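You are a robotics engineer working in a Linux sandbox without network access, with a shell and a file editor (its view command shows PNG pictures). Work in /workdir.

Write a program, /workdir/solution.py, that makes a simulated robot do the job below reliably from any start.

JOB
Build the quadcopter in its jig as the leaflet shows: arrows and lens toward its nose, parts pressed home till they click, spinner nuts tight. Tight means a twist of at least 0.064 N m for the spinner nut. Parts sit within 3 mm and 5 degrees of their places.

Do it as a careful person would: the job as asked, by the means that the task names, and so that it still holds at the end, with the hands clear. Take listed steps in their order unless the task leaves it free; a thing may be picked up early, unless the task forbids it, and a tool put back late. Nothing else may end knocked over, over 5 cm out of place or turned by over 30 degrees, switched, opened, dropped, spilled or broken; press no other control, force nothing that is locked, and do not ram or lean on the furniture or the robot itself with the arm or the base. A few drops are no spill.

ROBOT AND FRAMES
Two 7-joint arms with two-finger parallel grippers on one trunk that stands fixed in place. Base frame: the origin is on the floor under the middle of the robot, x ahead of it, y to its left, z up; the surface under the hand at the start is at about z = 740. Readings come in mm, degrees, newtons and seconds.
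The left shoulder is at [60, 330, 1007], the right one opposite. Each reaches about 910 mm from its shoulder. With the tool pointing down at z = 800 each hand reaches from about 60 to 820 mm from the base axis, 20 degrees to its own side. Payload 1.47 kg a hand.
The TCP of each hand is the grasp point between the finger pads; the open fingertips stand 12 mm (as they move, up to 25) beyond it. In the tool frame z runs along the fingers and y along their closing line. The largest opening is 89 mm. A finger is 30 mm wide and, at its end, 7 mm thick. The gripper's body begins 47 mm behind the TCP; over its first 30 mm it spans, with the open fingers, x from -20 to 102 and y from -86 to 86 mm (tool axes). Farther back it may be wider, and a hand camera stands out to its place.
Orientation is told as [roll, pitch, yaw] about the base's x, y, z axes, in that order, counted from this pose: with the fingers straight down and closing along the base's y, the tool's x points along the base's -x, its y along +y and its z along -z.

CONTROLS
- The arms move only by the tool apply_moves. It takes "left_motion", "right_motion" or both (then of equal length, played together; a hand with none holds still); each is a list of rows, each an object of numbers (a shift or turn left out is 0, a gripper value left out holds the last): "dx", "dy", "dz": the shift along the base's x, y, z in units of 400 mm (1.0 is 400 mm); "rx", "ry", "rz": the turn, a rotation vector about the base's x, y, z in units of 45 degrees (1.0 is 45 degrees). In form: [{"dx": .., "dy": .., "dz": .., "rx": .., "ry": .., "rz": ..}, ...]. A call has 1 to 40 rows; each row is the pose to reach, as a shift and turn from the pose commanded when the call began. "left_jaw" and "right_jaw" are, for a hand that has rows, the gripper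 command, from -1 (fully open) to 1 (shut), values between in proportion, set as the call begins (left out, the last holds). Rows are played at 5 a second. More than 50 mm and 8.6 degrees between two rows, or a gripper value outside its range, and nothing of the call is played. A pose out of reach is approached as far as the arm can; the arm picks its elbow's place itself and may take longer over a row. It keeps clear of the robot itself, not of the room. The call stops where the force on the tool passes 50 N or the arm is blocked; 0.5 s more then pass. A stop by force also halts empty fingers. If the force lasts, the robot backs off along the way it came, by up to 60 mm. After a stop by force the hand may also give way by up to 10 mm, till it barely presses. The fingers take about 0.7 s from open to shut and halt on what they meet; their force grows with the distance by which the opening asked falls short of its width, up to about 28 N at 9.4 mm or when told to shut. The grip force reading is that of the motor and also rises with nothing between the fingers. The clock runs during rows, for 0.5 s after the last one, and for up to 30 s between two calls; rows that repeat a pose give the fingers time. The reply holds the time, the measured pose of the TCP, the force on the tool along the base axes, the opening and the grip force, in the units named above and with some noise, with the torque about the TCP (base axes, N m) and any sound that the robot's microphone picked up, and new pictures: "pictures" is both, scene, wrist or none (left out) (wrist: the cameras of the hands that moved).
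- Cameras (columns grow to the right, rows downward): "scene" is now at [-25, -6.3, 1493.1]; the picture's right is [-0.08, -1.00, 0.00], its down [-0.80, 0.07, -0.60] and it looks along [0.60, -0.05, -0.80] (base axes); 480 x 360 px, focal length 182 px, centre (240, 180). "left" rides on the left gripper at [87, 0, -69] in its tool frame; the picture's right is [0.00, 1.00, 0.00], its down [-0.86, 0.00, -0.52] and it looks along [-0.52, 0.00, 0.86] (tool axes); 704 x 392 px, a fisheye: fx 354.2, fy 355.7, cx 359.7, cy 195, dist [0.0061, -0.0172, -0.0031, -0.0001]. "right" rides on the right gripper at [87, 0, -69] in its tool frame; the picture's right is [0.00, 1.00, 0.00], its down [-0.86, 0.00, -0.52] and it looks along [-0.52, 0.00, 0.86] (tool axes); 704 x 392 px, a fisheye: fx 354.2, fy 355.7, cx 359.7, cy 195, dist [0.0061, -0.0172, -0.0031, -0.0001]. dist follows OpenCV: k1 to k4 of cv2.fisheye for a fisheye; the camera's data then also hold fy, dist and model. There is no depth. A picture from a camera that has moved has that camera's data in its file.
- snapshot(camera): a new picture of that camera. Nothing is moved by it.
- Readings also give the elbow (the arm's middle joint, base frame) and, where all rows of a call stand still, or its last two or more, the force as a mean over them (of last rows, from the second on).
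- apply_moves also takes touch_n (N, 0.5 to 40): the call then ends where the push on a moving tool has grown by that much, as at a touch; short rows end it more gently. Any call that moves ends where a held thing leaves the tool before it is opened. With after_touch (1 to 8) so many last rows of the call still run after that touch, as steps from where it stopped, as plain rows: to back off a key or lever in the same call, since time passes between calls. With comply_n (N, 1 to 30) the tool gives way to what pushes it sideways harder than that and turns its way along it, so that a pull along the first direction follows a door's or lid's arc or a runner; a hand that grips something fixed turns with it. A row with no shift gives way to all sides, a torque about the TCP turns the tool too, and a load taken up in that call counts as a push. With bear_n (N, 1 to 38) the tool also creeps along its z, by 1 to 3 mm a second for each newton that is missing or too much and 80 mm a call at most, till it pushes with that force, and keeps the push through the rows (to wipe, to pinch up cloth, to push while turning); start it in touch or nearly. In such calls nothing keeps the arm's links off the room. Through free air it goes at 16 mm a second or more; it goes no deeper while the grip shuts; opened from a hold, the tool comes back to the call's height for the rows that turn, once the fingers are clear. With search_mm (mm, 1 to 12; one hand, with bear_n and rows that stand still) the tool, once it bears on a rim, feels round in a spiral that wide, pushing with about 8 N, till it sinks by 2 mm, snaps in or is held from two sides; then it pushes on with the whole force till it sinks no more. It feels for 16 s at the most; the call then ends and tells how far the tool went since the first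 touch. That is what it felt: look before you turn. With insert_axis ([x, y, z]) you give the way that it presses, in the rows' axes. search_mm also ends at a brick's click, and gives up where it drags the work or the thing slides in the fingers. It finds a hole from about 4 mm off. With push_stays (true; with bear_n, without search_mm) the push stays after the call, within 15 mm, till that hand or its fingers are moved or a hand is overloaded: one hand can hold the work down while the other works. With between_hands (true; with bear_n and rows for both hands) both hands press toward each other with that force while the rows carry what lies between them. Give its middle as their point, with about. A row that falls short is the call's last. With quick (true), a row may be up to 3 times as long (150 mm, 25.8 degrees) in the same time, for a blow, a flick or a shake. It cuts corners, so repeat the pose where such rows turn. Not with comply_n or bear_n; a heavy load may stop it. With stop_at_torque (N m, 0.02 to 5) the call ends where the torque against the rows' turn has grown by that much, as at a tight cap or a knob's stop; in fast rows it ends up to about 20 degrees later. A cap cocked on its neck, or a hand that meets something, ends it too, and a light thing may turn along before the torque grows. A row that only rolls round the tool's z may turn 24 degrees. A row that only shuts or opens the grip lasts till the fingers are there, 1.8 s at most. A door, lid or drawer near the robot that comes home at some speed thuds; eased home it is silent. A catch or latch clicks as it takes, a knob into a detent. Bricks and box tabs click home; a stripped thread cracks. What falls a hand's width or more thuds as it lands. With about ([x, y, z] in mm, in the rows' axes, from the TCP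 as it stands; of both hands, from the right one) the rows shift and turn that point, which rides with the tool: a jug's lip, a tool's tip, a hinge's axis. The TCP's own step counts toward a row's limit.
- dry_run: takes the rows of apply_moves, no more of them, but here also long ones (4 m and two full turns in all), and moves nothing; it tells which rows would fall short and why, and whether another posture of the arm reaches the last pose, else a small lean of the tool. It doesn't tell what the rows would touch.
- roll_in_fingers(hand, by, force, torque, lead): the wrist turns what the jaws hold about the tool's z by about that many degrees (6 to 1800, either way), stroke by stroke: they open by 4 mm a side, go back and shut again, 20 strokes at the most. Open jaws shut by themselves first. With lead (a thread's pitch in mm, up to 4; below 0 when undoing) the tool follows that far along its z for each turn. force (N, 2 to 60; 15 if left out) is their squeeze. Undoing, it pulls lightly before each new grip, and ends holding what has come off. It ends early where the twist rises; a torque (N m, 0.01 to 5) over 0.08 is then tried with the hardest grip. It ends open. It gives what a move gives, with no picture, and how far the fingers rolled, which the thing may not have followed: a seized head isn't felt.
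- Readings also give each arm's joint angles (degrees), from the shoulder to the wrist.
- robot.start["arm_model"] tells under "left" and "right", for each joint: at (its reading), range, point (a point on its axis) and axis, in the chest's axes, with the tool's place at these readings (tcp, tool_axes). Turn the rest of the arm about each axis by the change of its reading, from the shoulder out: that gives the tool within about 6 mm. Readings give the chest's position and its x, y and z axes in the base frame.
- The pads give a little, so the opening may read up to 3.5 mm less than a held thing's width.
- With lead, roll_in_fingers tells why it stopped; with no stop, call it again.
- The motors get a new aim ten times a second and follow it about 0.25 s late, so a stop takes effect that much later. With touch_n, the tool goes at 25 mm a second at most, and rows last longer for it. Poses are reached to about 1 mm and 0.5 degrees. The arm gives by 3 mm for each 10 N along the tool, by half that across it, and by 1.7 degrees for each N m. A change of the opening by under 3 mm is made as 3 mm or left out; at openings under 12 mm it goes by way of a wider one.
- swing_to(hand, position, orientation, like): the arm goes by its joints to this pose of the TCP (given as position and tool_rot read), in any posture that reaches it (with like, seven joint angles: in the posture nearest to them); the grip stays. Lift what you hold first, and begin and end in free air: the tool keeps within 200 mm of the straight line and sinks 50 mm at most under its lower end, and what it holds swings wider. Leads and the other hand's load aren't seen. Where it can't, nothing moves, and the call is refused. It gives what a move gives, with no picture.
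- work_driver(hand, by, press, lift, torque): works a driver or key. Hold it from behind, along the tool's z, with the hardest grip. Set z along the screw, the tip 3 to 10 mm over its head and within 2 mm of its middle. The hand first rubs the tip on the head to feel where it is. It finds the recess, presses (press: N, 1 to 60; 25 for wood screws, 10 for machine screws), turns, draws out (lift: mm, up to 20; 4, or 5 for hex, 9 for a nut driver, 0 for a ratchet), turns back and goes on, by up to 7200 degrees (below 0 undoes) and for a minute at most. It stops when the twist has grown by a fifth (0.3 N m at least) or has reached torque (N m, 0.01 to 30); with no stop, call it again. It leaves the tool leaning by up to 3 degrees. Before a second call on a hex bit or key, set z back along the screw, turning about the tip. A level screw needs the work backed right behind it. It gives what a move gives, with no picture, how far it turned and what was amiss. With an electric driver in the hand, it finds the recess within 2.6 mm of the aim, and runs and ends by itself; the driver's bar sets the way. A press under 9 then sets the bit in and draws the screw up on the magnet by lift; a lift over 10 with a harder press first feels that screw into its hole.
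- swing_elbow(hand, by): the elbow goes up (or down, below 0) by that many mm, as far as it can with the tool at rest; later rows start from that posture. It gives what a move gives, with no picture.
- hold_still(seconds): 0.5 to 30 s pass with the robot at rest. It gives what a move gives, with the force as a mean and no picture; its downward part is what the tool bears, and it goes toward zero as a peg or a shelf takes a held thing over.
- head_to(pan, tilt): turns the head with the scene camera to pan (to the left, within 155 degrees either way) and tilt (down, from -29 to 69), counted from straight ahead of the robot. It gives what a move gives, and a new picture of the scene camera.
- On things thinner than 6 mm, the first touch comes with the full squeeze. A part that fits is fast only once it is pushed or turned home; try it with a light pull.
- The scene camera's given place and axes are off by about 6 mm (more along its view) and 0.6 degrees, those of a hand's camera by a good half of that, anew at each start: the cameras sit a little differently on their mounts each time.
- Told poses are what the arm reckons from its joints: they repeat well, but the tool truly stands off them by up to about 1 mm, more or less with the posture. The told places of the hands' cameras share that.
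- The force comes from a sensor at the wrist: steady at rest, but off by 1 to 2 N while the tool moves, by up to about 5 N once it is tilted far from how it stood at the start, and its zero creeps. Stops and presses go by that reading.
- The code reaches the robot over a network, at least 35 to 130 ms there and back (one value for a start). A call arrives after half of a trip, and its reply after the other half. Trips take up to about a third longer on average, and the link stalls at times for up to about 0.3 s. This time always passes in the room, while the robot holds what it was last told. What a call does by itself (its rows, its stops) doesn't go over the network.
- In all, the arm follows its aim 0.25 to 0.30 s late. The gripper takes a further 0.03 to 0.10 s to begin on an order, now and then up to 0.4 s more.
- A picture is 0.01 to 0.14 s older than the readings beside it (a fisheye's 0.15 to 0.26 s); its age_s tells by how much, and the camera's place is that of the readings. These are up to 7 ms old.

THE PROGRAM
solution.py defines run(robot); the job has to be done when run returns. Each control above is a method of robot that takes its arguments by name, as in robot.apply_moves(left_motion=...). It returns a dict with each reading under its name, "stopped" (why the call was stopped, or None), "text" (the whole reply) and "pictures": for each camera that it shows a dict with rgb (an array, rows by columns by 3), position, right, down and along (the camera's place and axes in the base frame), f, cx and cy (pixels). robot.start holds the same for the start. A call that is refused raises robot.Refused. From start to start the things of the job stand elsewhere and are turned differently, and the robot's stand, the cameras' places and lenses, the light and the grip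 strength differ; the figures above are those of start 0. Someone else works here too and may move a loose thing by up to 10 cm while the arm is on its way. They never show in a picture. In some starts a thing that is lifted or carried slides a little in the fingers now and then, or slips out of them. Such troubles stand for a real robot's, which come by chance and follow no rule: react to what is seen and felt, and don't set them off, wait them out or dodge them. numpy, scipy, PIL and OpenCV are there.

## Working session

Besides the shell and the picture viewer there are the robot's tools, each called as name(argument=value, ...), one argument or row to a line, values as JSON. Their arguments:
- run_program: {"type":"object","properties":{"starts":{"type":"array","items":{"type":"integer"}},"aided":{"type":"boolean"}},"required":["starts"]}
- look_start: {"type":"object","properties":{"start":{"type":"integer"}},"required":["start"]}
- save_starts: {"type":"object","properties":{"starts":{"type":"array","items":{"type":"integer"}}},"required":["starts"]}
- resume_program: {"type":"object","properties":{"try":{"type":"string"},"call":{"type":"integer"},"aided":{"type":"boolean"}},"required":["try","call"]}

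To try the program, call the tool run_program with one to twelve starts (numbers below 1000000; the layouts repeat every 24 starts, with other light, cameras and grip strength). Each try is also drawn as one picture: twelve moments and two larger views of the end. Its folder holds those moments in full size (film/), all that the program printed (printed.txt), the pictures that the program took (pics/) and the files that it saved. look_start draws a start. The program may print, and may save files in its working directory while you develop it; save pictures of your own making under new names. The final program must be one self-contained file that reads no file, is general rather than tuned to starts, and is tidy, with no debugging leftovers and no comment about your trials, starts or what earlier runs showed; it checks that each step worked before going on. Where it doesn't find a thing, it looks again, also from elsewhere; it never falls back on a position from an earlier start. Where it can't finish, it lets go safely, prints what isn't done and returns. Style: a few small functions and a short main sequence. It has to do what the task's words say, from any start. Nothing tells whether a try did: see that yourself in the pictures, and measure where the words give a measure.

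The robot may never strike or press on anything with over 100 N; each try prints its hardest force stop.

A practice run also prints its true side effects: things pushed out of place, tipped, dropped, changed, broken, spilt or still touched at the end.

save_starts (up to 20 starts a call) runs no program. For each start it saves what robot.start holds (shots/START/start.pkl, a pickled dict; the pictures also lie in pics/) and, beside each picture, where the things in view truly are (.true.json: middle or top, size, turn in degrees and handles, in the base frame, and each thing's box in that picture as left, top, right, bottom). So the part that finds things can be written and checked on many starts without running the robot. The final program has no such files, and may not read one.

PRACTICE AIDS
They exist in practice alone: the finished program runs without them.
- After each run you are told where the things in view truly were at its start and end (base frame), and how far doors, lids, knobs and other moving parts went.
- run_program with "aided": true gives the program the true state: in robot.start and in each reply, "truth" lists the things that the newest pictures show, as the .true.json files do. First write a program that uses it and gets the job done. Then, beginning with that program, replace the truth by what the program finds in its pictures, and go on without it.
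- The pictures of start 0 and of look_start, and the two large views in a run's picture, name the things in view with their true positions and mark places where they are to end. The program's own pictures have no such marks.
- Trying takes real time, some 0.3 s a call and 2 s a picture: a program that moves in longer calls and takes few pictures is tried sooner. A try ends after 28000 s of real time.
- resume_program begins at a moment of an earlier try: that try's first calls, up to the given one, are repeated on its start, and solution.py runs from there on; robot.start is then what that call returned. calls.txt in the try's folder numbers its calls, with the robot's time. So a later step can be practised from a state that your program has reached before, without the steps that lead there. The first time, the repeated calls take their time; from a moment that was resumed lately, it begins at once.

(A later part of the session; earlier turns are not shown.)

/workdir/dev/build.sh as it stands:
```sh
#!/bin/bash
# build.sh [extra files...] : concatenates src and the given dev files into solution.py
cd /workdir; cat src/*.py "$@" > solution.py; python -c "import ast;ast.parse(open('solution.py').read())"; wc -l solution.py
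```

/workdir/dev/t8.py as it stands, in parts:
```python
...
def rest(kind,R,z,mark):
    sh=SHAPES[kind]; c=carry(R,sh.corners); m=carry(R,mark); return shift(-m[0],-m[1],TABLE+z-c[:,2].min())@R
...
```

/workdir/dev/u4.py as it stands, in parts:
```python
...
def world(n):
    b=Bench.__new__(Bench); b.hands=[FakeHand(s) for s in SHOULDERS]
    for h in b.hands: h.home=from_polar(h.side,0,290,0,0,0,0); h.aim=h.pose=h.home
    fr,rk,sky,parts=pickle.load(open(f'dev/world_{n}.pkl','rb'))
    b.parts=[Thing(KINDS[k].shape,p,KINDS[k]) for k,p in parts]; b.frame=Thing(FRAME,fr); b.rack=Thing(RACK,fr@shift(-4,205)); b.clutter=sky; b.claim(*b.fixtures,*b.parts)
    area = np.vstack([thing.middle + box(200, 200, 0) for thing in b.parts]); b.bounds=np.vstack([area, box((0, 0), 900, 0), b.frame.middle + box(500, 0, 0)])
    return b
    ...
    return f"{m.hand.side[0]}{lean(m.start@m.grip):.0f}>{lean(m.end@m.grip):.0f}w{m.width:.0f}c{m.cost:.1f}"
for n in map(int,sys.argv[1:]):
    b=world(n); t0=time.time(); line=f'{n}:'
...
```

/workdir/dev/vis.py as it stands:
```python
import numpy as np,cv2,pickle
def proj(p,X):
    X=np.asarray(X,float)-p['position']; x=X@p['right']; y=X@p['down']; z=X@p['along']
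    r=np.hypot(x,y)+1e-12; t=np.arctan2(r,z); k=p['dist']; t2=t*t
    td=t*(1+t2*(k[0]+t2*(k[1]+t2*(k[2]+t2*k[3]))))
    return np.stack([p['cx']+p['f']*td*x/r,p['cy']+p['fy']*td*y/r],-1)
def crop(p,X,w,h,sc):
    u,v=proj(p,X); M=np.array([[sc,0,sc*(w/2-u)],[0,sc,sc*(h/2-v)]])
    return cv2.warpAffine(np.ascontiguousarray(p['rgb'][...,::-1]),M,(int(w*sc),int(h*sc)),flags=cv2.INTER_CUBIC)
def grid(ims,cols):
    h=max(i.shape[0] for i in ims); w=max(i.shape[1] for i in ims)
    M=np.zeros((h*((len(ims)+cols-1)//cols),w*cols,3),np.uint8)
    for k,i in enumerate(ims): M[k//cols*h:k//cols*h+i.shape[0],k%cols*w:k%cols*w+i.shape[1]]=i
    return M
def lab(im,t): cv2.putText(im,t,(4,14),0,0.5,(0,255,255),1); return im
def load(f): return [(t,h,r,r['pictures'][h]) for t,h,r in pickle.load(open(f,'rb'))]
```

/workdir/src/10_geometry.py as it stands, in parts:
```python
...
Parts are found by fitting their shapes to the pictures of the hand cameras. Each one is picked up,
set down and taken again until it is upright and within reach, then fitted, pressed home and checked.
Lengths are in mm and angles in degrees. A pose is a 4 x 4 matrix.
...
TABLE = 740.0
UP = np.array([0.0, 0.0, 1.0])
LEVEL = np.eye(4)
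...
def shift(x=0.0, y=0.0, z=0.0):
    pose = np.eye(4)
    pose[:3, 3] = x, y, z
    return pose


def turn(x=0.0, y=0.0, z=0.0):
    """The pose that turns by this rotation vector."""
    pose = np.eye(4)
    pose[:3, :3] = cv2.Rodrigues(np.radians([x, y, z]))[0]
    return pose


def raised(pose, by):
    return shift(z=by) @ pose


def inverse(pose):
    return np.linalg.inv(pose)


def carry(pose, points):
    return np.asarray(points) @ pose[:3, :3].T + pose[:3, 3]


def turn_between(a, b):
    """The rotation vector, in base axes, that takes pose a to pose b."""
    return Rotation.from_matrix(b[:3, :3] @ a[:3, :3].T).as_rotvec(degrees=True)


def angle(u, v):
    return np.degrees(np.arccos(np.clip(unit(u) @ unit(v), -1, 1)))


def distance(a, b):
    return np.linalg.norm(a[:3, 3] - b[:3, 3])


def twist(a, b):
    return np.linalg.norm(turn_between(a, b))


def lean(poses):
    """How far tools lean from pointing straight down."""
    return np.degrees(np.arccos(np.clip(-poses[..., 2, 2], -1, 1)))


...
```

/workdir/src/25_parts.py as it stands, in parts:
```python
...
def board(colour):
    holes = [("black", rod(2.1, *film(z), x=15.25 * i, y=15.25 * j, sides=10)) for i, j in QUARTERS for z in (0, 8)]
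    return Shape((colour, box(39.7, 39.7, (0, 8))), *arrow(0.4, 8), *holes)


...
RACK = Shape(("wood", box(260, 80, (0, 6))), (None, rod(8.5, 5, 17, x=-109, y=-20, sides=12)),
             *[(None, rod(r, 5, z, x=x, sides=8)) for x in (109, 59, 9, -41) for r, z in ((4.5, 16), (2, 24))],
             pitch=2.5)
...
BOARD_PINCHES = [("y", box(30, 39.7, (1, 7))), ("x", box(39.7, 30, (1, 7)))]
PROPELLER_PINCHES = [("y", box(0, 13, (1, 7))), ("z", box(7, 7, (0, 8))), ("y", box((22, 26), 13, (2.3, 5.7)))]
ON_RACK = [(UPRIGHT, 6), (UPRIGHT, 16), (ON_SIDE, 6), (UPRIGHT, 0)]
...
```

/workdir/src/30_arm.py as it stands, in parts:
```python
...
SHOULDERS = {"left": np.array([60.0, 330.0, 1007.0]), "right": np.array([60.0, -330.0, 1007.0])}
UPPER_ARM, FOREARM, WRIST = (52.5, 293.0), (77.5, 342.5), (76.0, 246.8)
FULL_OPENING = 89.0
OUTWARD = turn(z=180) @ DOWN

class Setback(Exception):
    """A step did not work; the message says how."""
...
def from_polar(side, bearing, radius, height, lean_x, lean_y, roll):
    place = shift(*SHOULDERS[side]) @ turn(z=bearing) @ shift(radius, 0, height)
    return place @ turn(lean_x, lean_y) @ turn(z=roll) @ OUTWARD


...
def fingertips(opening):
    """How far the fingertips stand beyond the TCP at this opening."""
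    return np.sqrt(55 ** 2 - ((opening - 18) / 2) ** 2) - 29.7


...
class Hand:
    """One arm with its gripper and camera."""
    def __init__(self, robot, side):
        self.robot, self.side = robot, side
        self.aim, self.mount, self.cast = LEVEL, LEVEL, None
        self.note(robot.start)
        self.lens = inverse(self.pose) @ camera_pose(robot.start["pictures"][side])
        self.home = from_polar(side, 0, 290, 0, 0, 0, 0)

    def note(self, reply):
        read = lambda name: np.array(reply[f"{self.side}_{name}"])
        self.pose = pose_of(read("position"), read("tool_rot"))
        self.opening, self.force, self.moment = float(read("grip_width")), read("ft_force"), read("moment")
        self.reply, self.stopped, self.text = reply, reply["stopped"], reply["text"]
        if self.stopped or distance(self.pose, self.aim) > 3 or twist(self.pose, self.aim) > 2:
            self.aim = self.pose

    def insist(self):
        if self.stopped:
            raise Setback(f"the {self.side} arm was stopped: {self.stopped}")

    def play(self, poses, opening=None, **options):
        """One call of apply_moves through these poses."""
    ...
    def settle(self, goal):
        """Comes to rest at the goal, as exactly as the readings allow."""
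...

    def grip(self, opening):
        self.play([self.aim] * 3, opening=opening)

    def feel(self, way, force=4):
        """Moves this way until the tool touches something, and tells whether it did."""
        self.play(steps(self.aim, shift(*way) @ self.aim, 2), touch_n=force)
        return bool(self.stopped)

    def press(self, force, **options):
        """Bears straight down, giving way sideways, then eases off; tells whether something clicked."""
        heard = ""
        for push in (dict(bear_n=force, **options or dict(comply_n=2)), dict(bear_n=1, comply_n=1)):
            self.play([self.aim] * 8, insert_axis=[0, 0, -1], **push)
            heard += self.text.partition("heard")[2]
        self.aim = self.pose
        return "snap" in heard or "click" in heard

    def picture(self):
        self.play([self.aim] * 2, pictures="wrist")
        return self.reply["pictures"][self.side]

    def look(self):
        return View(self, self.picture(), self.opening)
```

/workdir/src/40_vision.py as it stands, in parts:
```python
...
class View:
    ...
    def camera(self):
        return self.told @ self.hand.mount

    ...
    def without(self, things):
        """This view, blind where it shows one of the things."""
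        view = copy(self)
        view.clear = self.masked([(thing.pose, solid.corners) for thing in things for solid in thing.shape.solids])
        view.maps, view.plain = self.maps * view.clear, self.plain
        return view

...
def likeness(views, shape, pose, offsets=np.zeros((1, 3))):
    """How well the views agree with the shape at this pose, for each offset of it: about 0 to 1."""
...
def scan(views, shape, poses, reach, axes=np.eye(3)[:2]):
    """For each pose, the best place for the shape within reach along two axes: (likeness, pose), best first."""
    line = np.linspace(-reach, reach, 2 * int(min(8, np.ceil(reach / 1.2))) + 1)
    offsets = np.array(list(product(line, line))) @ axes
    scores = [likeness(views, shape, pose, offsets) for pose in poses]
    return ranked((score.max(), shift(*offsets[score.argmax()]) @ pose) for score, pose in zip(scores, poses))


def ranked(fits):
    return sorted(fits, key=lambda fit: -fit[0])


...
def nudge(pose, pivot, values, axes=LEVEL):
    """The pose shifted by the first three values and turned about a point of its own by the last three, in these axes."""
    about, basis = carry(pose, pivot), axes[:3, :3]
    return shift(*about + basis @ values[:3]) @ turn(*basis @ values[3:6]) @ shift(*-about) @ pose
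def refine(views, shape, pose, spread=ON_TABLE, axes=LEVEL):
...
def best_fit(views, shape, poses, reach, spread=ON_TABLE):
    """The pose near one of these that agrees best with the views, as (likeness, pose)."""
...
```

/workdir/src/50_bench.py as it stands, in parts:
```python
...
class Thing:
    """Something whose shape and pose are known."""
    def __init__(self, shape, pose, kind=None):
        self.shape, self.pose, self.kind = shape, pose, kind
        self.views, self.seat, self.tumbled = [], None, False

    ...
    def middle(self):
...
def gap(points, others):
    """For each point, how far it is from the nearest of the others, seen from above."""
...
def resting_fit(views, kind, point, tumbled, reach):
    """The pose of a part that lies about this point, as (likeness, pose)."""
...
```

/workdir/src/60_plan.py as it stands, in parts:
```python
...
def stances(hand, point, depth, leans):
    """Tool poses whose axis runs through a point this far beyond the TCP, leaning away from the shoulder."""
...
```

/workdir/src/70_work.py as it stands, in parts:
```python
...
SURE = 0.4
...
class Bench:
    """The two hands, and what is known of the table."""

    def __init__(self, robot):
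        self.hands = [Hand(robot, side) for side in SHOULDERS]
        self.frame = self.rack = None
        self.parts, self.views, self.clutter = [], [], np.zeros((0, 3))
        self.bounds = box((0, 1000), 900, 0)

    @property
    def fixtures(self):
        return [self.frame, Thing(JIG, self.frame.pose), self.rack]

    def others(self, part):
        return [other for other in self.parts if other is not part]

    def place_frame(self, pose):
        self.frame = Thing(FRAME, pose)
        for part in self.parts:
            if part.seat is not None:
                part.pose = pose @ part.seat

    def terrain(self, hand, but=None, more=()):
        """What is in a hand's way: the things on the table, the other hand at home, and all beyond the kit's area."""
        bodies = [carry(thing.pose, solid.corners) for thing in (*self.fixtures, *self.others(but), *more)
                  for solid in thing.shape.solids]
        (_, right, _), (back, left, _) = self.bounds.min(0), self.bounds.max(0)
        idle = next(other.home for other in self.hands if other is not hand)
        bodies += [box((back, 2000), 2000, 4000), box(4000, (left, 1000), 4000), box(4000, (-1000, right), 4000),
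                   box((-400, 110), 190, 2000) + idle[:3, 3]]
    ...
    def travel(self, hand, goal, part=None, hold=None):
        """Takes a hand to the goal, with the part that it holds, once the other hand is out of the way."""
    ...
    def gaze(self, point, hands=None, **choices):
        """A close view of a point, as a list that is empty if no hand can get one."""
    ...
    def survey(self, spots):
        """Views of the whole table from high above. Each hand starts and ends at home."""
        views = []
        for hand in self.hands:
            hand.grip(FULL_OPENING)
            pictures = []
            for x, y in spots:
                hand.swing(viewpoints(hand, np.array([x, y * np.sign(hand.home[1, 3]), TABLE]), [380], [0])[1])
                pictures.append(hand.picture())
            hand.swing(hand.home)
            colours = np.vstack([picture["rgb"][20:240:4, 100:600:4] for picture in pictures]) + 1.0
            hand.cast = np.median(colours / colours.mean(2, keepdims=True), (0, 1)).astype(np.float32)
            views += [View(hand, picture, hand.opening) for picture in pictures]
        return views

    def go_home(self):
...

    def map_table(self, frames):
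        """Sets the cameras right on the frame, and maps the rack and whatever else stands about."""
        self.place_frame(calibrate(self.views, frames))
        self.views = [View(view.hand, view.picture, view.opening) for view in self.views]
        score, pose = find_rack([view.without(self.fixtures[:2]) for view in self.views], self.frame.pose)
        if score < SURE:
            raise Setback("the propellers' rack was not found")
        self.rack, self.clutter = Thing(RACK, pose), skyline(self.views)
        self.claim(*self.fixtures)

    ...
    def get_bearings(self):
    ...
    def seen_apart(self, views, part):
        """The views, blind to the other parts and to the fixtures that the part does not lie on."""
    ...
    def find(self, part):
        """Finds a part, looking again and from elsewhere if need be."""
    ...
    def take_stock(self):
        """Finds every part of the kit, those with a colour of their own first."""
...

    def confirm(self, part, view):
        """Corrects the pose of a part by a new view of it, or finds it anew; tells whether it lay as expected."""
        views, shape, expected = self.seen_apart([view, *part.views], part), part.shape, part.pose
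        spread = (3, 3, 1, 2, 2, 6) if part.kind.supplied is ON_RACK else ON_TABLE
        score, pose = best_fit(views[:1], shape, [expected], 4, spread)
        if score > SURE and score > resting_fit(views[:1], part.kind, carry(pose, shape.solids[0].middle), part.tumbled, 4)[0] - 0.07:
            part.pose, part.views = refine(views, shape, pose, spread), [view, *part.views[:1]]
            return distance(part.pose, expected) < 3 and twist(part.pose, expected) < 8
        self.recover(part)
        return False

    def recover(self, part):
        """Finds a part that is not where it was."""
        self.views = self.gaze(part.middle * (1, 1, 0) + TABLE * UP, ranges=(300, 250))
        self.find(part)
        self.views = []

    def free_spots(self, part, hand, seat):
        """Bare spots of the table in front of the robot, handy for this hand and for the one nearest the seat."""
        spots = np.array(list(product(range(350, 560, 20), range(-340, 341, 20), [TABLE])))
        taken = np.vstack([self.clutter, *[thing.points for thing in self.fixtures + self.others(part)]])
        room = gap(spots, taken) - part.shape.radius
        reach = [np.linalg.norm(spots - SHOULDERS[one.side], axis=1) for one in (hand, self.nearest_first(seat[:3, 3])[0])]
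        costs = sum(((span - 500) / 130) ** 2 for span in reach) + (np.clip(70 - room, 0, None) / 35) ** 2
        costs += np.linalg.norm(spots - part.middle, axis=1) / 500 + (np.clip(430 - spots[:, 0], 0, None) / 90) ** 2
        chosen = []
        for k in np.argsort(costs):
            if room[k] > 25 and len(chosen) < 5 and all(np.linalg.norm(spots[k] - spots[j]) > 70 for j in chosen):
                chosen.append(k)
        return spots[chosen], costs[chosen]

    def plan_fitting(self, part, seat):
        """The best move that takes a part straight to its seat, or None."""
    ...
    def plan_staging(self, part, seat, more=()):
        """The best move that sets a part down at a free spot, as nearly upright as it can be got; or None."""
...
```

View /workdir/v/a.png

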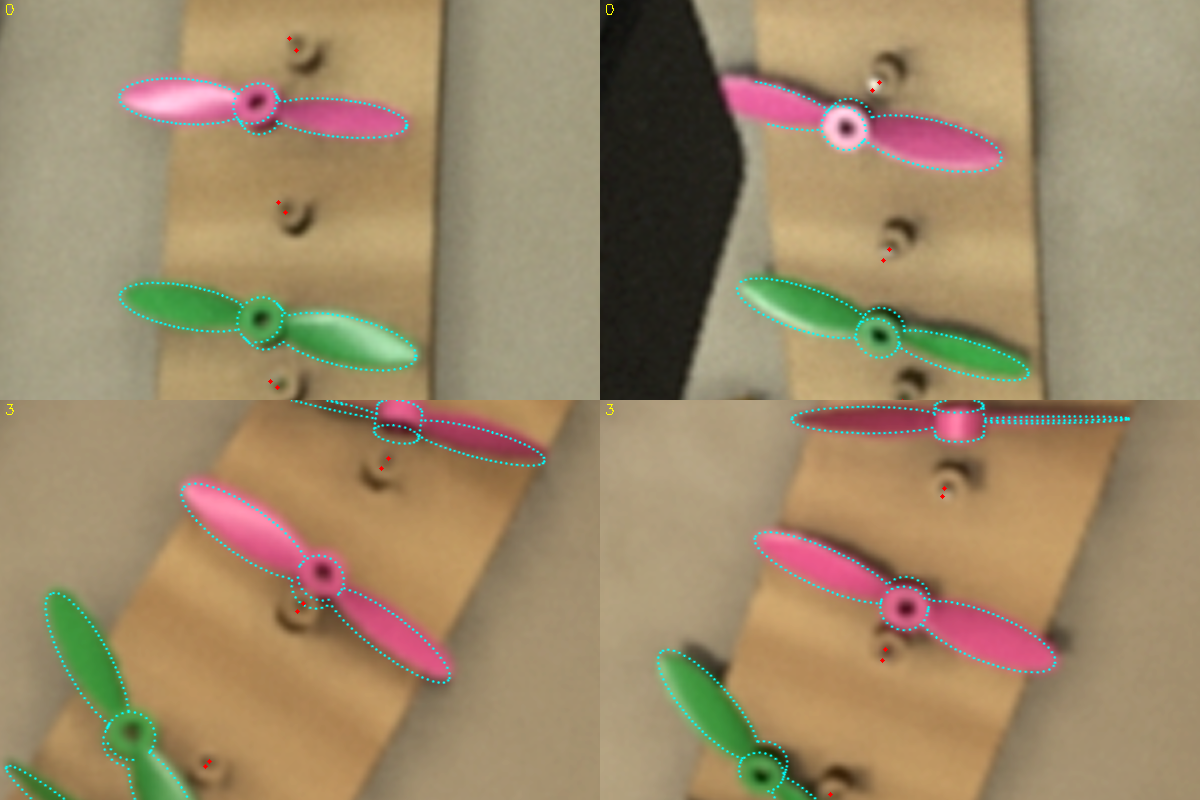

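```bash
cd /workdir && sed -i 's/((4.5, 16), (2, 24))/((4.5, 16), (2, 21))/' src/25_parts.py && cat > dev/u6.py <<'E'
src=open('/workdir/dev/u4.py').read(); exec(src[:src.index('for n in map')])
ims=[]
for n in map(int,sys.argv[1:]):
    b=world(n); T=b.terrain(b.hands[0]); H=T.narrow[400:1050,200:1300]
    im=cv2.applyColorMap(np.uint8(np.clip(np.sqrt(np.clip(H-740,0,None))*22,0,255)),cv2.COLORMAP_TURBO)
    im=np.ascontiguousarray(im[::-1,::-1])
    for p in b.parts:
        x,y,_=p.middle; cv2.putText(im,p.kind.name[:3],(int(500-y)+8,int(950-x)),0,0.45,(255,255,255),1)
    ims.append(lab(im,str(n)))
cv2.imwrite('v/a.png',grid(ims,1))
E
rm -f v/a.png; python dev/u6.py 3
```

```text
(no output)
```

View /workdir/v/a.png

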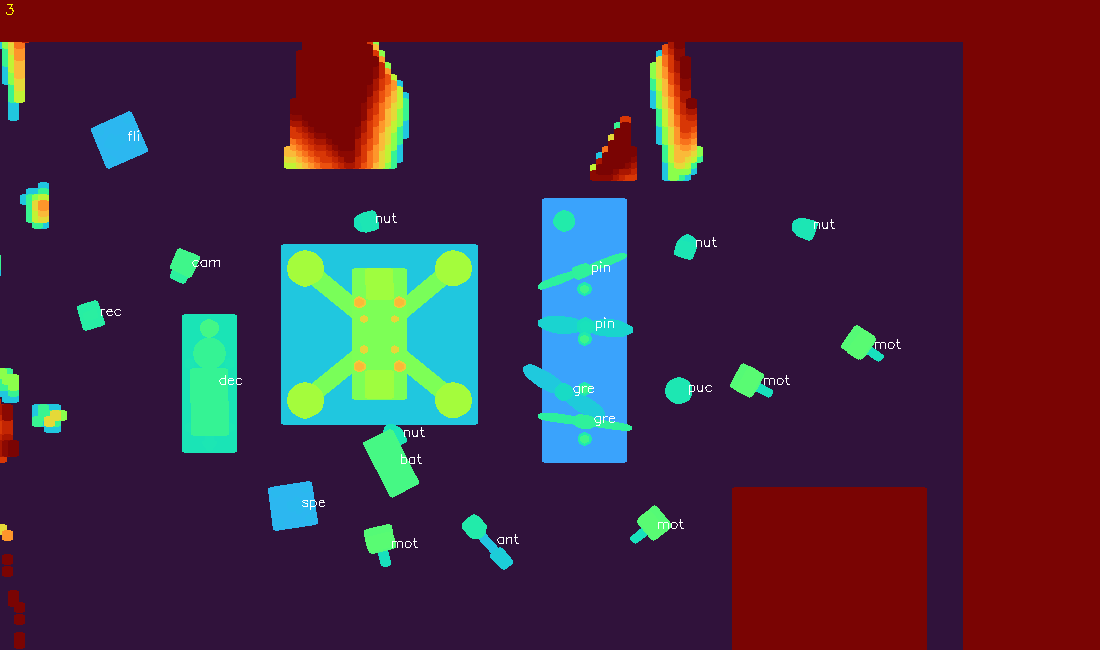

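```bash
cd /workdir && cut -c1-330 runs/014_start1/printed.txt | head -8; cut -c1-200 runs/015_start1/printed.txt | head -24 | tail -18
sed -i 's/("y", box((22, 26), 13, (2.3, 5.7)))\]/\n                     ("y", box((22, 26), 13, (2.3, 5.7))), ("z", box((26, 30), 8, (2, 6)))]/; s/(0, 8))), $/(0, 8))),/' src/25_parts.py; sed -i 's/(0, 8))), $/(0, 8))),/' src/25_parts.py; grep -n -A1 "^PROPELLER_P" src/25_parts.py
```

```text
roll [ 599.1 -104.6  827.2] [ -0.1   0.1 179.7] F [-0.8 -0.5  0.1] M [ 0.09 -0.1   0.01] w 24.4  ['fingers rolled: 360.0', 'strokes: 4'] 475.4
   truth spinner nut [599.0, -104.0, 808.0] 62.0 0
roll [ 599.5 -104.2  826.9] [ -0.2   0.1 179.9] F [-0.8 -0.6  0.1] M [ 0.1  -0.1   0.01] w 24.4  ['fingers rolled: 360.0', 'strokes: 4'] 502.3
   truth spinner nut [599.0, -104.0, 807.0] 64.0 0
roll [ 598.8 -104.4  825.6] [ -0.4  -0.3 179.5] F [-1.2 -0.5  0.1] M [ 0.09 -0.18  0.  ] w 24.1  ['fingers rolled: 360.0', 'strokes: 4'] 529.4
   truth spinner nut [599.0, -104.0, 807.0] 65.0 0
roll [ 599.4 -104.2  825.6] [  -0.4   -0.2 -175.5] F [-1.2 -0.8 -0.1] M [ 0.13 -0.18  0.01] w 24.1 the twist at the wrist rose to the torque asked for ['fingers rolled: 341.0', 'strokes: 5'] 563.1
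   truth spinner nut [599.0, -104.0, 806.0] 71.0 0
left_mean force: [-0.12, -0.31, 0.67]
left_moment: [0.04, 0.03, 0.03]
left_grip_width: 58.0
left_finger_force: 0.2
left_joint angles: [0.4, -27.1, -0.5, 155.5, 0.1, 20.9, -0.2]
left_elbow: [-27.0, 331.0, 1292.0]
right_position: [599.6, -104.2, 825.7]
right_tool_rot: [-0.4, -0.2, -175.5]
right_ft_force: [-1.2, -0.5, -0.1]
right_mean force: [-1.23, -0.48, -0.02]
right_moment: [0.11, -0.18, 0.01]
right_grip_width: 15.7
right_finger_force: 27.8
right_joint angles: [18.5, 31.1, 4.7, 98.6, -2.6, 50.5, 19.7]
right_elbow: [244.9, -264.1, 1230.9]
chest position: [0.1, 0.0, 1007.0]
chest axes: [[1.0, 0.0, 0.0], [0.0, 1.0, 0.0], [0.0, 0.0, 1.0]]
head pan, tilt: [-5.6, 51.6]
76:PROPELLER_PINCHES = [("y", box(0, 13, (1, 7))), ("z", box(7, 7, (0, 8))),
77-                     ("y", box((22, 26), 13, (2.3, 5.7))), ("z", box((26, 30), 8, (2, 6)))]
```

```bash
cd /workdir && cat > src/80_build.py <<'E'


# ---------------------------------------------------------------- building

STANDOFF = 50
PUSH, FIRM_PUSH = 22, 32
NUT_TORQUE, NUT_LEAD, NUT_WIDTH = 0.1, 0.8, 15.6
ATTEMPTS = 12


class Builder(Bench):
    """The steps of the work. Each raises a Setback where it fails, with the hand empty and clear."""

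    def pick(self, part, move):
        """Takes hold of a part, once a last look has shown it in its place; returns its pose in the tool's axes."""
        hand, grip = move.hand, inverse(part.pose) @ move.start @ move.grip
        opening = self.terrain(hand, part).opening(part.pose @ grip, move.width)
        hand.grip(opening)
        self.travel(hand, part.pose @ grip @ shift(z=-STANDOFF))
        self.confirm(part, hand.look())
        tool, part.lost = part.pose @ grip, True
        hand.settle(tool @ shift(z=-30))
        hand.feel(tool[:3, 3] - hand.pose[:3, 3], 5)
        if distance(hand.pose, tool) > 2.5 or not hand.close_on(move.width):
            hand.withdraw(opening)
            raise Setback("the fingers did not get hold of it")
        across, _, deeper = (inverse(tool) @ hand.pose)[:3, 3]
        part.lost, part.views = False, []
        return shift(-across, 0, -deeper) @ inverse(grip)

    def handle(self, part, move, finish):
        """Picks a part up and finishes the move with it. If that fails, the part is put back where it was."""
        hand, hold = move.hand, self.pick(part, move)
        try:
            hand.move(raised(hand.aim, 25), pace=15)
            finish(part, move, hold)
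        except Setback:
            if hand.holding:
                self.put_back(part, move, hold)
            elif hand.dropped:
                part.pose, part.lost, part.tumbled = hand.pose @ hold, True, True
            raise

    def put_back(self, part, move, hold):
        hand, part.lost, part.tumbled = move.hand, True, True
        try:
            hand.move(raised(hand.aim, 25), pace=15)
            self.set_down(part, move._replace(end=move.start), hold)
        except Setback:
            if hand.holding:
                hand.feel(-hand.pose[2, 3] * UP + TABLE * UP)
                hand.withdraw(move.width + USUAL_PLAY)
            part.pose = hand.pose @ hold

    def set_down(self, part, move, hold):
        """Sets a held part down, and looks how it has come to rest."""
        hand, tool = move.hand, move.end @ inverse(hold)
        self.travel(hand, raised(tool, 20), part, hold)
        hand.feel(tool[:3, 3] - hand.pose[:3, 3] - 0.5 * UP, 3)
        hand.withdraw(self.terrain(hand, part).opening(tool, move.width))
        part.pose, part.tumbled, views = move.end, True, [hand.look()]
        score, pose = resting_fit(self.seen_apart(views, part), part.kind, part.core, True, 12)
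        part.lost = score < SURE
        if not part.lost:
            part.pose, part.views = pose, views

    def frame_seen(self, view, *hiding):
        """The pose of the frame as this view has it, which takes in the small errors of the arm and the camera."""
        fitted = [part for part in self.parts if part.seat is not None]
        return refine([view.without([*fitted, *hiding])], FRAME, self.frame.pose, (1, 1, 0.2, 0.05, 0.05, 0.3))

    def in_hand(self, part, hand, view, hold):
        """How a held part sits in the fingers by this view: as it was gripped, or slid from there."""
        shape, pose, axes = part.shape, hand.pose @ hold, hand.pose
        firm = refine([view], shape, pose, (1.5, 0.7, 0.2, 0.3, 1, 0.5), axes)
        trials = [nudge(pose, shape.middle, (0, 0, z, 0, a, 0), axes) for z in (2, 4, 7, 10) for a in (-12, -6, 0, 6, 12)]
        slid = refine([view], shape, scan([view], shape, trials, 2.4, axes[:3, :2].T)[0][1], (1, 0.7, 2, 0.3, 4, 0.5), axes)
        score, pose = ranked([(likeness([view], shape, firm)[0] + 0.04, firm), (likeness([view], shape, slid)[0], slid)])[0]
        if score < 0.8 * SURE:
            raise Setback("it is not in the fingers as it was gripped")
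        return inverse(hand.pose) @ pose

    def fit(self, part, move, hold):
        """Brings a held part over its seat, lines it up by a picture, and presses it home."""
        hand, kind, seat = move.hand, part.kind, inverse(self.frame.pose) @ move.end
        self.travel(hand, raised(move.end, kind.entry + 12) @ inverse(hold), part, hold)
        view = hand.look()
        hold = self.in_hand(part, hand, view, hold)
        tool = self.frame_seen(view, Thing(part.shape, hand.pose @ hold)) @ seat @ inverse(hold)
        short = lambda: hand.pose[2, 3] - tool[2, 3] - (4 if kind.name == "nut" else 0)
        hand.settle(raised(tool, kind.entry + 3))
        hand.feel(-(kind.entry + 4) * UP)
        clicked = short() > 2.8 and hand.press(12, search_mm=4)
        if short() > 2.8:
            raise Setback("it did not go into its seat")
        if kind.name != "nut" and not clicked:
            clicked = hand.press(PUSH if kind.clicks else 10)
        hand.withdraw(self.terrain(hand, part).opening(tool, move.width))
        part.pose, part.seat = move.end, seat
        self.secure(part, hand, clicked)

    def secure(self, part, hand, clicked):
        """Sees to it that a part which is in its seat is fast there."""
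        try:
            offset = self.offset_seen(part, hand.look())
            if part.kind.name == "nut":
                self.tighten(part)
            elif not clicked and (part.kind.clicks or offset > 2):
                clicked = self.push_home(part)
                if not clicked and self.offset_seen(part, self.gaze(part.middle)[0]) > 2:
                    raise Setback("it does not sit home")
        except Setback:
            part.seat, part.lost, part.tumbled = None, True, True
            raise

    def offset_seen(self, part, view):
        """How far above its seat the view shows a part."""
        seat = self.frame_seen(view) @ part.seat
        score, pose = best_fit([view], part.shape, [raised(seat, z) for z in (0, 2, 4, 7)], 1.2, (0.4, 0.4, 3, 1, 1, 2))
        if score < 0.8 * SURE:
            raise Setback("it is not to be seen in its seat")
        return pose[2, 3] - seat[2, 3]

    def take_stance(self, part, point, depth, width, rolls=(0,)):
        """Brings a hand over a fitted part, along a line through this point; returns the hand and its pose at work."""
        choices = []
        for hand in self.hands:
            poses, terrain = stances(hand, point, fingertips(width) - depth, (0, 2, 4, 6, 9, 12)), self.terrain(hand, part)
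            costs = np.mean([terrain.cost(hand.side, poses @ turn(z=roll), width) for roll in rolls], 0) + (lean(poses) / 4) ** 2
            choices.append((costs.min() + distance(hand.pose, part.pose) / 500, hand, poses[costs.argmin()]))
        cost, hand, tool = min(choices, key=lambda choice: choice[0])
        if not np.isfinite(cost):
            raise Setback("no hand can get at it")
        hand.grip(width and width + 8)
        self.travel(hand, tool @ shift(z=-STANDOFF))
        tool = self.frame_seen(hand.look()) @ inverse(self.frame.pose) @ tool
        hand.settle(tool @ shift(z=-18))
        return hand, tool

    def push_home(self, part):
        """Presses on a fitted part with the shut fingers; tells whether it clicked."""
        hand, _ = self.take_stance(part, carry(part.pose, part.shape.corners[:, 2].max() * UP), -3, 0)
        hand.feel(-35 * UP)
        clicked = hand.press(FIRM_PUSH)
        hand.withdraw()
        return clicked

    def tighten(self, nut):
        """Screws a nut down its shaft until the twist has risen to the torque."""
        hand, tool = self.take_stance(nut, carry(nut.pose, 10 * UP), 4, NUT_WIDTH, range(-90, 91, 30))
        hand.settle(tool)
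        tight = hand.screw(NUT_TORQUE, NUT_LEAD)
        hand.withdraw()
        if not tight:
            raise Setback("it did not come tight")

    def make_room(self, part):
        """Moves the nearest loose neighbour of a part out of the way."""
        for other in sorted(self.others(part), key=lambda other: gap(other.points, part.points).min()):
            move = other.seat is None and gap(other.points, part.points).min() < 45 and self.plan_staging(other, LEVEL)
            if move:
                return self.handle(other, move, self.set_down)
        part.lost = True
        raise Setback("no way to grip it was found")

    def persist(self, part, step):
        """Repeats a step with a part until the step tells that it is done."""
        for _ in range(ATTEMPTS):
            try:
                for lost in [other for other in self.parts if other.lost]:
                    self.recover(lost)
                if step():
                    return
            except Setback as setback:
                print(f"Trying the {part.kind.name} again: {setback}.")
        raise Setback(f"the {part.kind.name} could not be fitted")

    def install(self, part, seat):
        """One move toward having the part in its seat; tells whether it is there."""
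        if move := self.plan_fitting(part, seat):
            self.handle(part, move, self.fit)
        elif move := self.plan_staging(part, seat):
            self.handle(part, move, self.set_down)
        else:
            self.make_room(part)
        return part.seat is not None

    def fetch_early(self, part):
        """Moves a part to the front if the finished quadcopter would keep the hands from it."""
        finished = [Thing(KINDS[name].shape, self.frame.pose @ seat) for name, seat in SEATS]
        if gap(part.middle, self.frame.points) < 110 and not self.plan_staging(part, LEVEL, finished):
            if move := self.plan_staging(part, LEVEL):
                self.handle(part, move, self.set_down)
        return True

    def build(self, step):
        """Does one step of the leaflet. Parts that lie on top of others go first, each to the nearest free seat."""
        free = list(step)
        while free:
            pairs = [(part, k) for part in self.parts for k, (name, _) in enumerate(free)
                     if part.seat is None and part.kind.name == name]
            part, k = min(pairs, key=lambda pair: distance(pair[0].pose, self.frame.pose @ free[pair[1]][1]) - 100 * pair[0].middle[2])
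            seat = free.pop(k)[1]
            self.persist(part, lambda: self.install(part, seat))


def run(robot):
    builder = Builder(robot)
    try:
        builder.get_bearings()
        builder.take_stock()
        for part in builder.parts:
            builder.persist(part, lambda: builder.fetch_early(part))
        for step in LEAFLET:
            builder.build(step)
        builder.go_home()
    except Setback as setback:
        print(f"Stopped: {setback}.")
E
python - <<'E'
p='/workdir/src/30_arm.py'; s=open(p).read()
s=s.replace("""        self.aim, self.mount, self.cast = LEVEL, LEVEL, None
""","""        self.aim, self.mount, self.cast, self.load = LEVEL, LEVEL, None, None
""")
s=s.replace('''    def insist(self):
        if self.stopped:
''','''    @property
    def holding(self):
        return self.load is not None and self.opening > max(self.load - 3.5, 0.5)

    @property
    def dropped(self):
        return self.load is not None and not self.holding

    def insist(self):
        if self.dropped:
            raise Setback("it slipped out of the fingers")
        if self.stopped:
''')
s=s.replace('''    def grip(self, opening):
        self.play([self.aim] * 3, opening=opening)
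''','''    def grip(self, opening):
        self.load = None
        self.play([self.aim] * 3, opening=opening)

    def close_on(self, width):
        """Shuts the fingers, and tells whether they hold something this wide."""
        self.play([self.aim] * 5, opening=0)
        self.load = width
        return self.holding and self.opening < width + 2

    def withdraw(self, opening=None):
        """Opens the fingers this far, and draws them back along their length."""
        if opening:
            self.grip(opening)
        self.move(self.aim @ shift(z=-STANDOFF), pace=15)
''')
s=s.replace('''    def picture(self):''','''    def screw(self, torque, lead):
        """Turns what lies between the fingers clockwise, and tells whether the twist rose to the torque."""
        for _ in range(5):
            self.note(self.robot.roll_in_fingers(hand=self.side, by=720, force=15, torque=torque, lead=lead))
            self.aim = self.pose
            if self.stopped:
                return "torque asked" in self.stopped
        return False

    def picture(self):''')
s=s.replace("FULL_OPENING = 89.0\n","FULL_OPENING, STANDOFF = 89.0, 50\n")
open(p,'w').write(s)
p='/workdir/src/80_build.py'; s=open(p).read()
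s=s.replace("STANDOFF = 50\n","")
open(p,'w').write(s)
p='/workdir/src/50_bench.py'; s=open(p).read()
s=s.replace("self.views, self.seat, self.tumbled = [], None, False","self.views, self.seat, self.tumbled, self.lost = [], None, False, False")
s=s.replace('''    @property
    def points(self):''','''    @property
    def core(self):
        return carry(self.pose, self.shape.solids[0].middle)

    @property
    def points(self):''')
open(p,'w').write(s)
p='/workdir/src/70_work.py'; s=open(p).read()
a=s.index('    def confirm('); b=s.index('    def free_spots')
s=s[:a]+'''    def confirm(self, part, view):
        """Corrects the pose of a part by a new view of it, and insists that it lies about where it was thought to."""
        views, shape, expected = self.seen_apart([view, *part.views], part), part.shape, part.pose
        spread = (3, 3, 1, 2, 2, 6) if part.kind.supplied is ON_RACK else ON_TABLE
        score, pose = best_fit(views[:1], shape, [expected], 4, spread)
        part.lost = score < max(SURE, resting_fit(views[:1], part.kind, part.core, part.tumbled, 5)[0] - 0.07)
        if part.lost:
            raise Setback("it does not lie where it lay")
        if distance(pose, expected) > 2 or twist(pose, expected) > 5:
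            views = views[:1]
        part.pose, part.views = refine(views, shape, pose, spread), [view]
        if distance(part.pose, expected) > 4 or twist(part.pose, expected) > 10:
            raise Setback("it has shifted")

    def recover(self, part):
        """Finds a part that is not where it was."""
        self.views = self.gaze(part.middle * (1, 1, 0) + TABLE * UP, ranges=(300, 250))
        self.find(part)
        self.views, part.lost = [], False

'''+s[b:]
s=s.replace('''        return [other for other in self.parts if other is not part]''','''        return [other for other in self.parts if other is not part and not other.lost]''')
open(p,'w').write(s)
E
cat > dev/log.py <<'E'


# ---- development logging (not part of the final program)
import pickle, time, traceback, builtins
np.set_printoptions(precision=1,suppress=True,linewidth=200)
_F=open('log.txt','w'); _S=dict(clock=0,calls=0,pics=0,t0=time.time(),truth=[],b=None); _V=[]
def log(*a): _F.write(f"[{_S['clock']:.0f}s c{_S['calls']}] "+' '.join(str(x) for x in a)+'\n'); _F.flush()
def print(*a): log('PRINT',*a); builtins.print(f"c{_S['calls']}",*a)
def m6(M): return np.r_[M[:3,3],turn_between(np.eye(4),M)].round(1)
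def d6(a,b): return np.r_[b[:3,3]-a[:3,3],turn_between(a,b)].round(1)
def pdesc(p): return f"{p.kind.name}@{p.middle.round(1) if p.pose is not None else None} tilt{angle(p.pose[:3,2],UP) if p.pose is not None else 0:.0f}"
def tr(p,at=None):
    at=p.middle if at is None else at
    T=[t for t in _S['truth'] if p.kind.name in t['name']]
    if not T: return ''
    t=min(T,key=lambda t:np.linalg.norm(at-t['centre'])); return f"truth{np.array(t['centre'])} yaw{t['yaw']} tilt{t['tilt']}"
def wrap(cls,name,before=None,after=None):
    f=getattr(cls,name) if cls else globals()[name]
    def g(*a,**k):
        if before: before(*a,**k)
        r=f(*a,**k)
        if after: after(r,*a,**k)
        return r
    if cls: setattr(cls,name,g)
    else: globals()[name]=g
def _note(r,h,reply):
    _S['clock']=reply['clock']; _S['calls']+=1
    if reply.get('truth') and reply.get('pictures'): _S['truth']=reply['truth']
    if reply.get('pictures'): _S['pics']+=1
    if h.stopped and 'changed by as much' not in h.stopped: log('  STOP',h.side,h.stopped[:140],h.pose[:3,3],h.force,h.opening)
    if 'heard' in h.text: log('  heard',h.text.partition('heard')[2].split('\n')[0][:60])
wrap(Hand,'note',after=_note)
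def hs(h): return f"{h.pose[:3,3]} F{h.force} w{h.opening}"
wrap(Hand,'feel',after=lambda r,h,*a,**k:log('  feel',r,hs(h)))
wrap(Hand,'press',after=lambda r,h,*a,**k:log('  press',a,k,r,hs(h)))
def _play(r,h,*a,**k):
    if 'search_mm' in k: log('  search:',(h.stopped or '')[:300],[l for l in h.text.split('\n') if not l.startswith(('left','right','clock','chest','head','stopped'))],hs(h))
wrap(Hand,'play',after=_play)
wrap(Hand,'close_on',after=lambda r,h,w:log('  close',r,w,hs(h)))
wrap(Hand,'screw',before=lambda h,*a:log('  screw from',hs(h),'lean',lean(h.pose).round()),after=lambda r,h,*a:log('  screw',r,hs(h),h.moment,h.text.partition('fingers rolled')[2][:30].replace('\n',' ')))
wrap(Hand,'settle',after=lambda r,h,g:_S.update(goal=g))
def _look(v,h): _V.append((_S['calls'],h.side,v.picture,h.opening,h.pose,h.mount,h.cast,h.lens))
wrap(Hand,'look',after=_look)
def _st(b):
    pickle.dump(dict(frame=b.frame.pose,rack=b.rack.pose,clutter=b.clutter,bounds=b.bounds,hands=[(h.mount,h.cast,h.lens,h.load) for h in b.hands],parts=[(p.kind.name,p.pose,p.seat,p.tumbled,p.lost) for p in b.parts]),open(f"state_{_S['calls']-2}.pkl",'wb'))
wrap(Builder,'install',before=lambda b,p,s:(_st(b),log('INSTALL',pdesc(p),'seat',s[:3,3],'call',_S['calls']-2)))
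wrap(Builder,'handle',before=lambda b,p,m,f:log(' move',f.__name__,pdesc(p),m.hand.side,f'lean {lean(m.start@m.grip):.0f}>{lean(m.end@m.grip):.0f} w{m.width:.0f} cost{m.cost:.1f} end',m.end[:3,3],f'tilt{angle(m.end[:3,2],UP):.0f} tip',carry(m.grip,fingertips(m.width)*UP)))
wrap(Bench,'confirm',before=lambda b,p,v:_S.update(p0=p.pose),after=lambda r,b,p,v:log('  confirm',d6(_S['p0'],p.pose),f'{likeness([v],p.shape,p.pose)[0]:.2f}',p.middle,tr(p)))
wrap(Builder,'set_down',after=lambda r,b,p,m,h:log('  set down',pdesc(p),'lost' if p.lost else f'{likeness(p.views,p.shape,p.pose)[0]:.2f}',tr(p)))
wrap(Builder,'in_hand',after=lambda r,b,p,h,v,hold:log('  in hand',d6(hold,r),f'{likeness([v],p.shape,h.pose@r)[0]:.2f}',carry(h.pose@r,p.shape.middle),tr(p,h.pose[:3,3])))
wrap(Builder,'frame_seen',after=lambda r,b,*a:log('  frame',d6(b.frame.pose,r)))
wrap(Builder,'offset_seen',after=lambda r,b,p,v:log(f'  offset {r:.1f} {likeness([v],p.shape,p.pose)[0]:.2f}',p.middle,tr(p)))
wrap(Hand,'withdraw',before=lambda h,*a:log('  withdraw; from aim',(h.pose[:3,3]-_S.get('goal',h.pose)[:3,3])))
wrap(Bench,'search',after=lambda r,b,p:log(' search',r,pdesc(p),f'{likeness(p.views,p.shape,p.pose)[0]:.2f}' if r else '',tr(p) if r else ''))
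wrap(Bench,'map_table',after=lambda r,b,f:log('frame',m6(b.frame.pose),'rack',m6(inverse(b.frame.pose)@b.rack.pose),[m6(h.mount) for h in b.hands]))
wrap(Builder,'push_home',before=lambda b,p:log(' push home'))
wrap(Builder,'__init__',after=lambda r,b,robot:_S.update(b=b))
def resume(robot,path):
    d=pickle.load(open(path,'rb')); b=Builder.__new__(Builder); b.hands=[]; _S['b']=b
    for side,(mount,cast,lens,load) in zip(SHOULDERS,d['hands']):
        h=Hand.__new__(Hand); h.robot,h.side,h.aim,h.mount,h.cast,h.lens,h.load=robot,side,LEVEL,mount,cast,lens,None
        h.note(robot.start); h.home=from_polar(side,0,290,0,0,0,0); b.hands.append(h)
    b.frame,b.rack,b.clutter,b.bounds,b.parts,b.views=Thing(FRAME,d['frame']),Thing(RACK,d['rack']),d['clutter'],d['bounds'],[],[]
    for name,pose,seat,tumbled,lost in d['parts']:
        p=Thing(KINDS[name].shape,pose,KINDS[name]); p.seat,p.tumbled,p.lost=seat,tumbled,lost; b.parts.append(p)
    _S['calls']=int(path.split('_')[-1][:-4])+2
    return b
_run=run
def run(robot):
    try:
        if robot.start['clock']>5:
            b=resume(robot,RESUME)
            for step in LEAFLET:
                b.build([(n,s) for n,s in step if not any(p.seat is not None and p.kind.name==n and distance(p.seat,s)<1 for p in b.parts)])
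            b.go_home()
        else: _run(robot)
    except Exception:
        log(traceback.format_exc()); builtins.print(traceback.format_exc()[-600:])
    log('END real',round(time.time()-_S['t0']),'cpu',round(time.process_time()),'pics',_S['pics'])
    pickle.dump([(c,s,{k:v for k,v in p.items() if k!='rgb'},*r) for c,s,p,*r in _V],open('views.pkl','wb'))
E
dev/build.sh dev/log.py && python -c "
exec(open('/workdir/dev/env.py').read())"
```

```text
1582 solution.py
```

run_program(
  starts=[1],
  aided=true,
)

```text
start 1: the program ran to its end; ended at 264 s after 108 calls; force stops 0; side effects: quad motor2 is still touched; picture: runs/017_start1/film.png
truly, at the start (base frame, mm): green propeller middle [579.0, -243.0, 753.0], turned -102.0 degrees; pink propeller middle [686.0, -240.0, 750.0], turned -105.0 degrees; green propeller middle [632.0, -215.0, 750.0], turned -91.0 degrees; pink propeller middle [710.0, -235.0, 760.0], turned -85.0 degrees; speed controller middle [691.0, 248.0, 744.0], turned -160.0 degrees; brushless motor middle [452.0, -98.0, 752.0], turned 166.0 degrees; spinner nut middle [479.0, -322.0, 748.0], turned -116.0 degrees; brushless motor middle [768.0, -407.0, 752.0], turned -64.0 degrees; spinner nut middle [487.0, -185.0, 748.0], turned -100.0 degrees; brushless motor middle [766.0, -157.0, 752.0], turned -141.0 degrees; spinner nut middle [787.0, -335.0, 748.0], turned -20.0 degrees; brushless motor middle [705.0, -390.0, 752.0], turned 1.0 degrees; spinner nut middle [751.0, -283.0, 748.0], turned -80.0 degrees; flight controller middle [412.0, 143.0, 744.0], turned 38.0 degrees; nose camera middle [740.0, 131.0, 750.0], turned -131.0 degrees; radio receiver middle [593.0, 260.0, 749.0], turned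 -70.0 degrees
truly, at the end (base frame, mm): green propeller middle [579.0, -243.0, 753.0], turned -102.0 degrees; pink propeller middle [686.0, -240.0, 750.0], turned -105.0 degrees; green propeller middle [632.0, -215.0, 750.0], turned -91.0 degrees; pink propeller middle [710.0, -235.0, 760.0], turned -85.0 degrees; speed controller middle [691.0, 248.0, 744.0], turned -160.0 degrees; brushless motor middle [452.0, -98.0, 752.0], turned 166.0 degrees; spinner nut middle [479.0, -322.0, 748.0], turned -116.0 degrees; spinner nut middle [487.0, -185.0, 748.0], turned -100.0 degrees; brushless motor middle [766.0, -157.0, 802.0], turned -141.0 degrees; spinner nut middle [787.0, -335.0, 748.0], turned -20.0 degrees; spinner nut middle [751.0, -283.0, 748.0], turned -80.0 degrees; flight controller middle [412.0, 143.0, 744.0], turned 38.0 degrees; nose camera middle [740.0, 131.0, 750.0], turned -131.0 degrees; radio receiver middle [593.0, 260.0, 749.0], turned -70.0 degrees; top deck middle [469.0, 260.0, 745.0], turned -91.0 degrees; drone battery middle [457.0, 9.0, 751.0], turned 20.0 degrees
c77 Trying the deck again: it has shifted.
e 1523, in g
    r=f(*a,**k)
  File "solution.py", line 505, in feel
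    self.play(steps(self.aim, shift(*way) @ self.aim, 2), touch_n=force)
    ~~~~~~~~~^^^^^^^^^^^^^^^^^^^^^^^^^^^^^^^^^^^^^^^^^^^^^^^^^^^^^^^^^^^
  File "solution.py", line 1523, in g
    r=f(*a,**k)
  File "solution.py", line 454, in play
    reply = self.robot.apply_moves(**options)
           ~~~~~~~~~~~~^^
Refused: the rows must be a list of 1 to 40 entries
```

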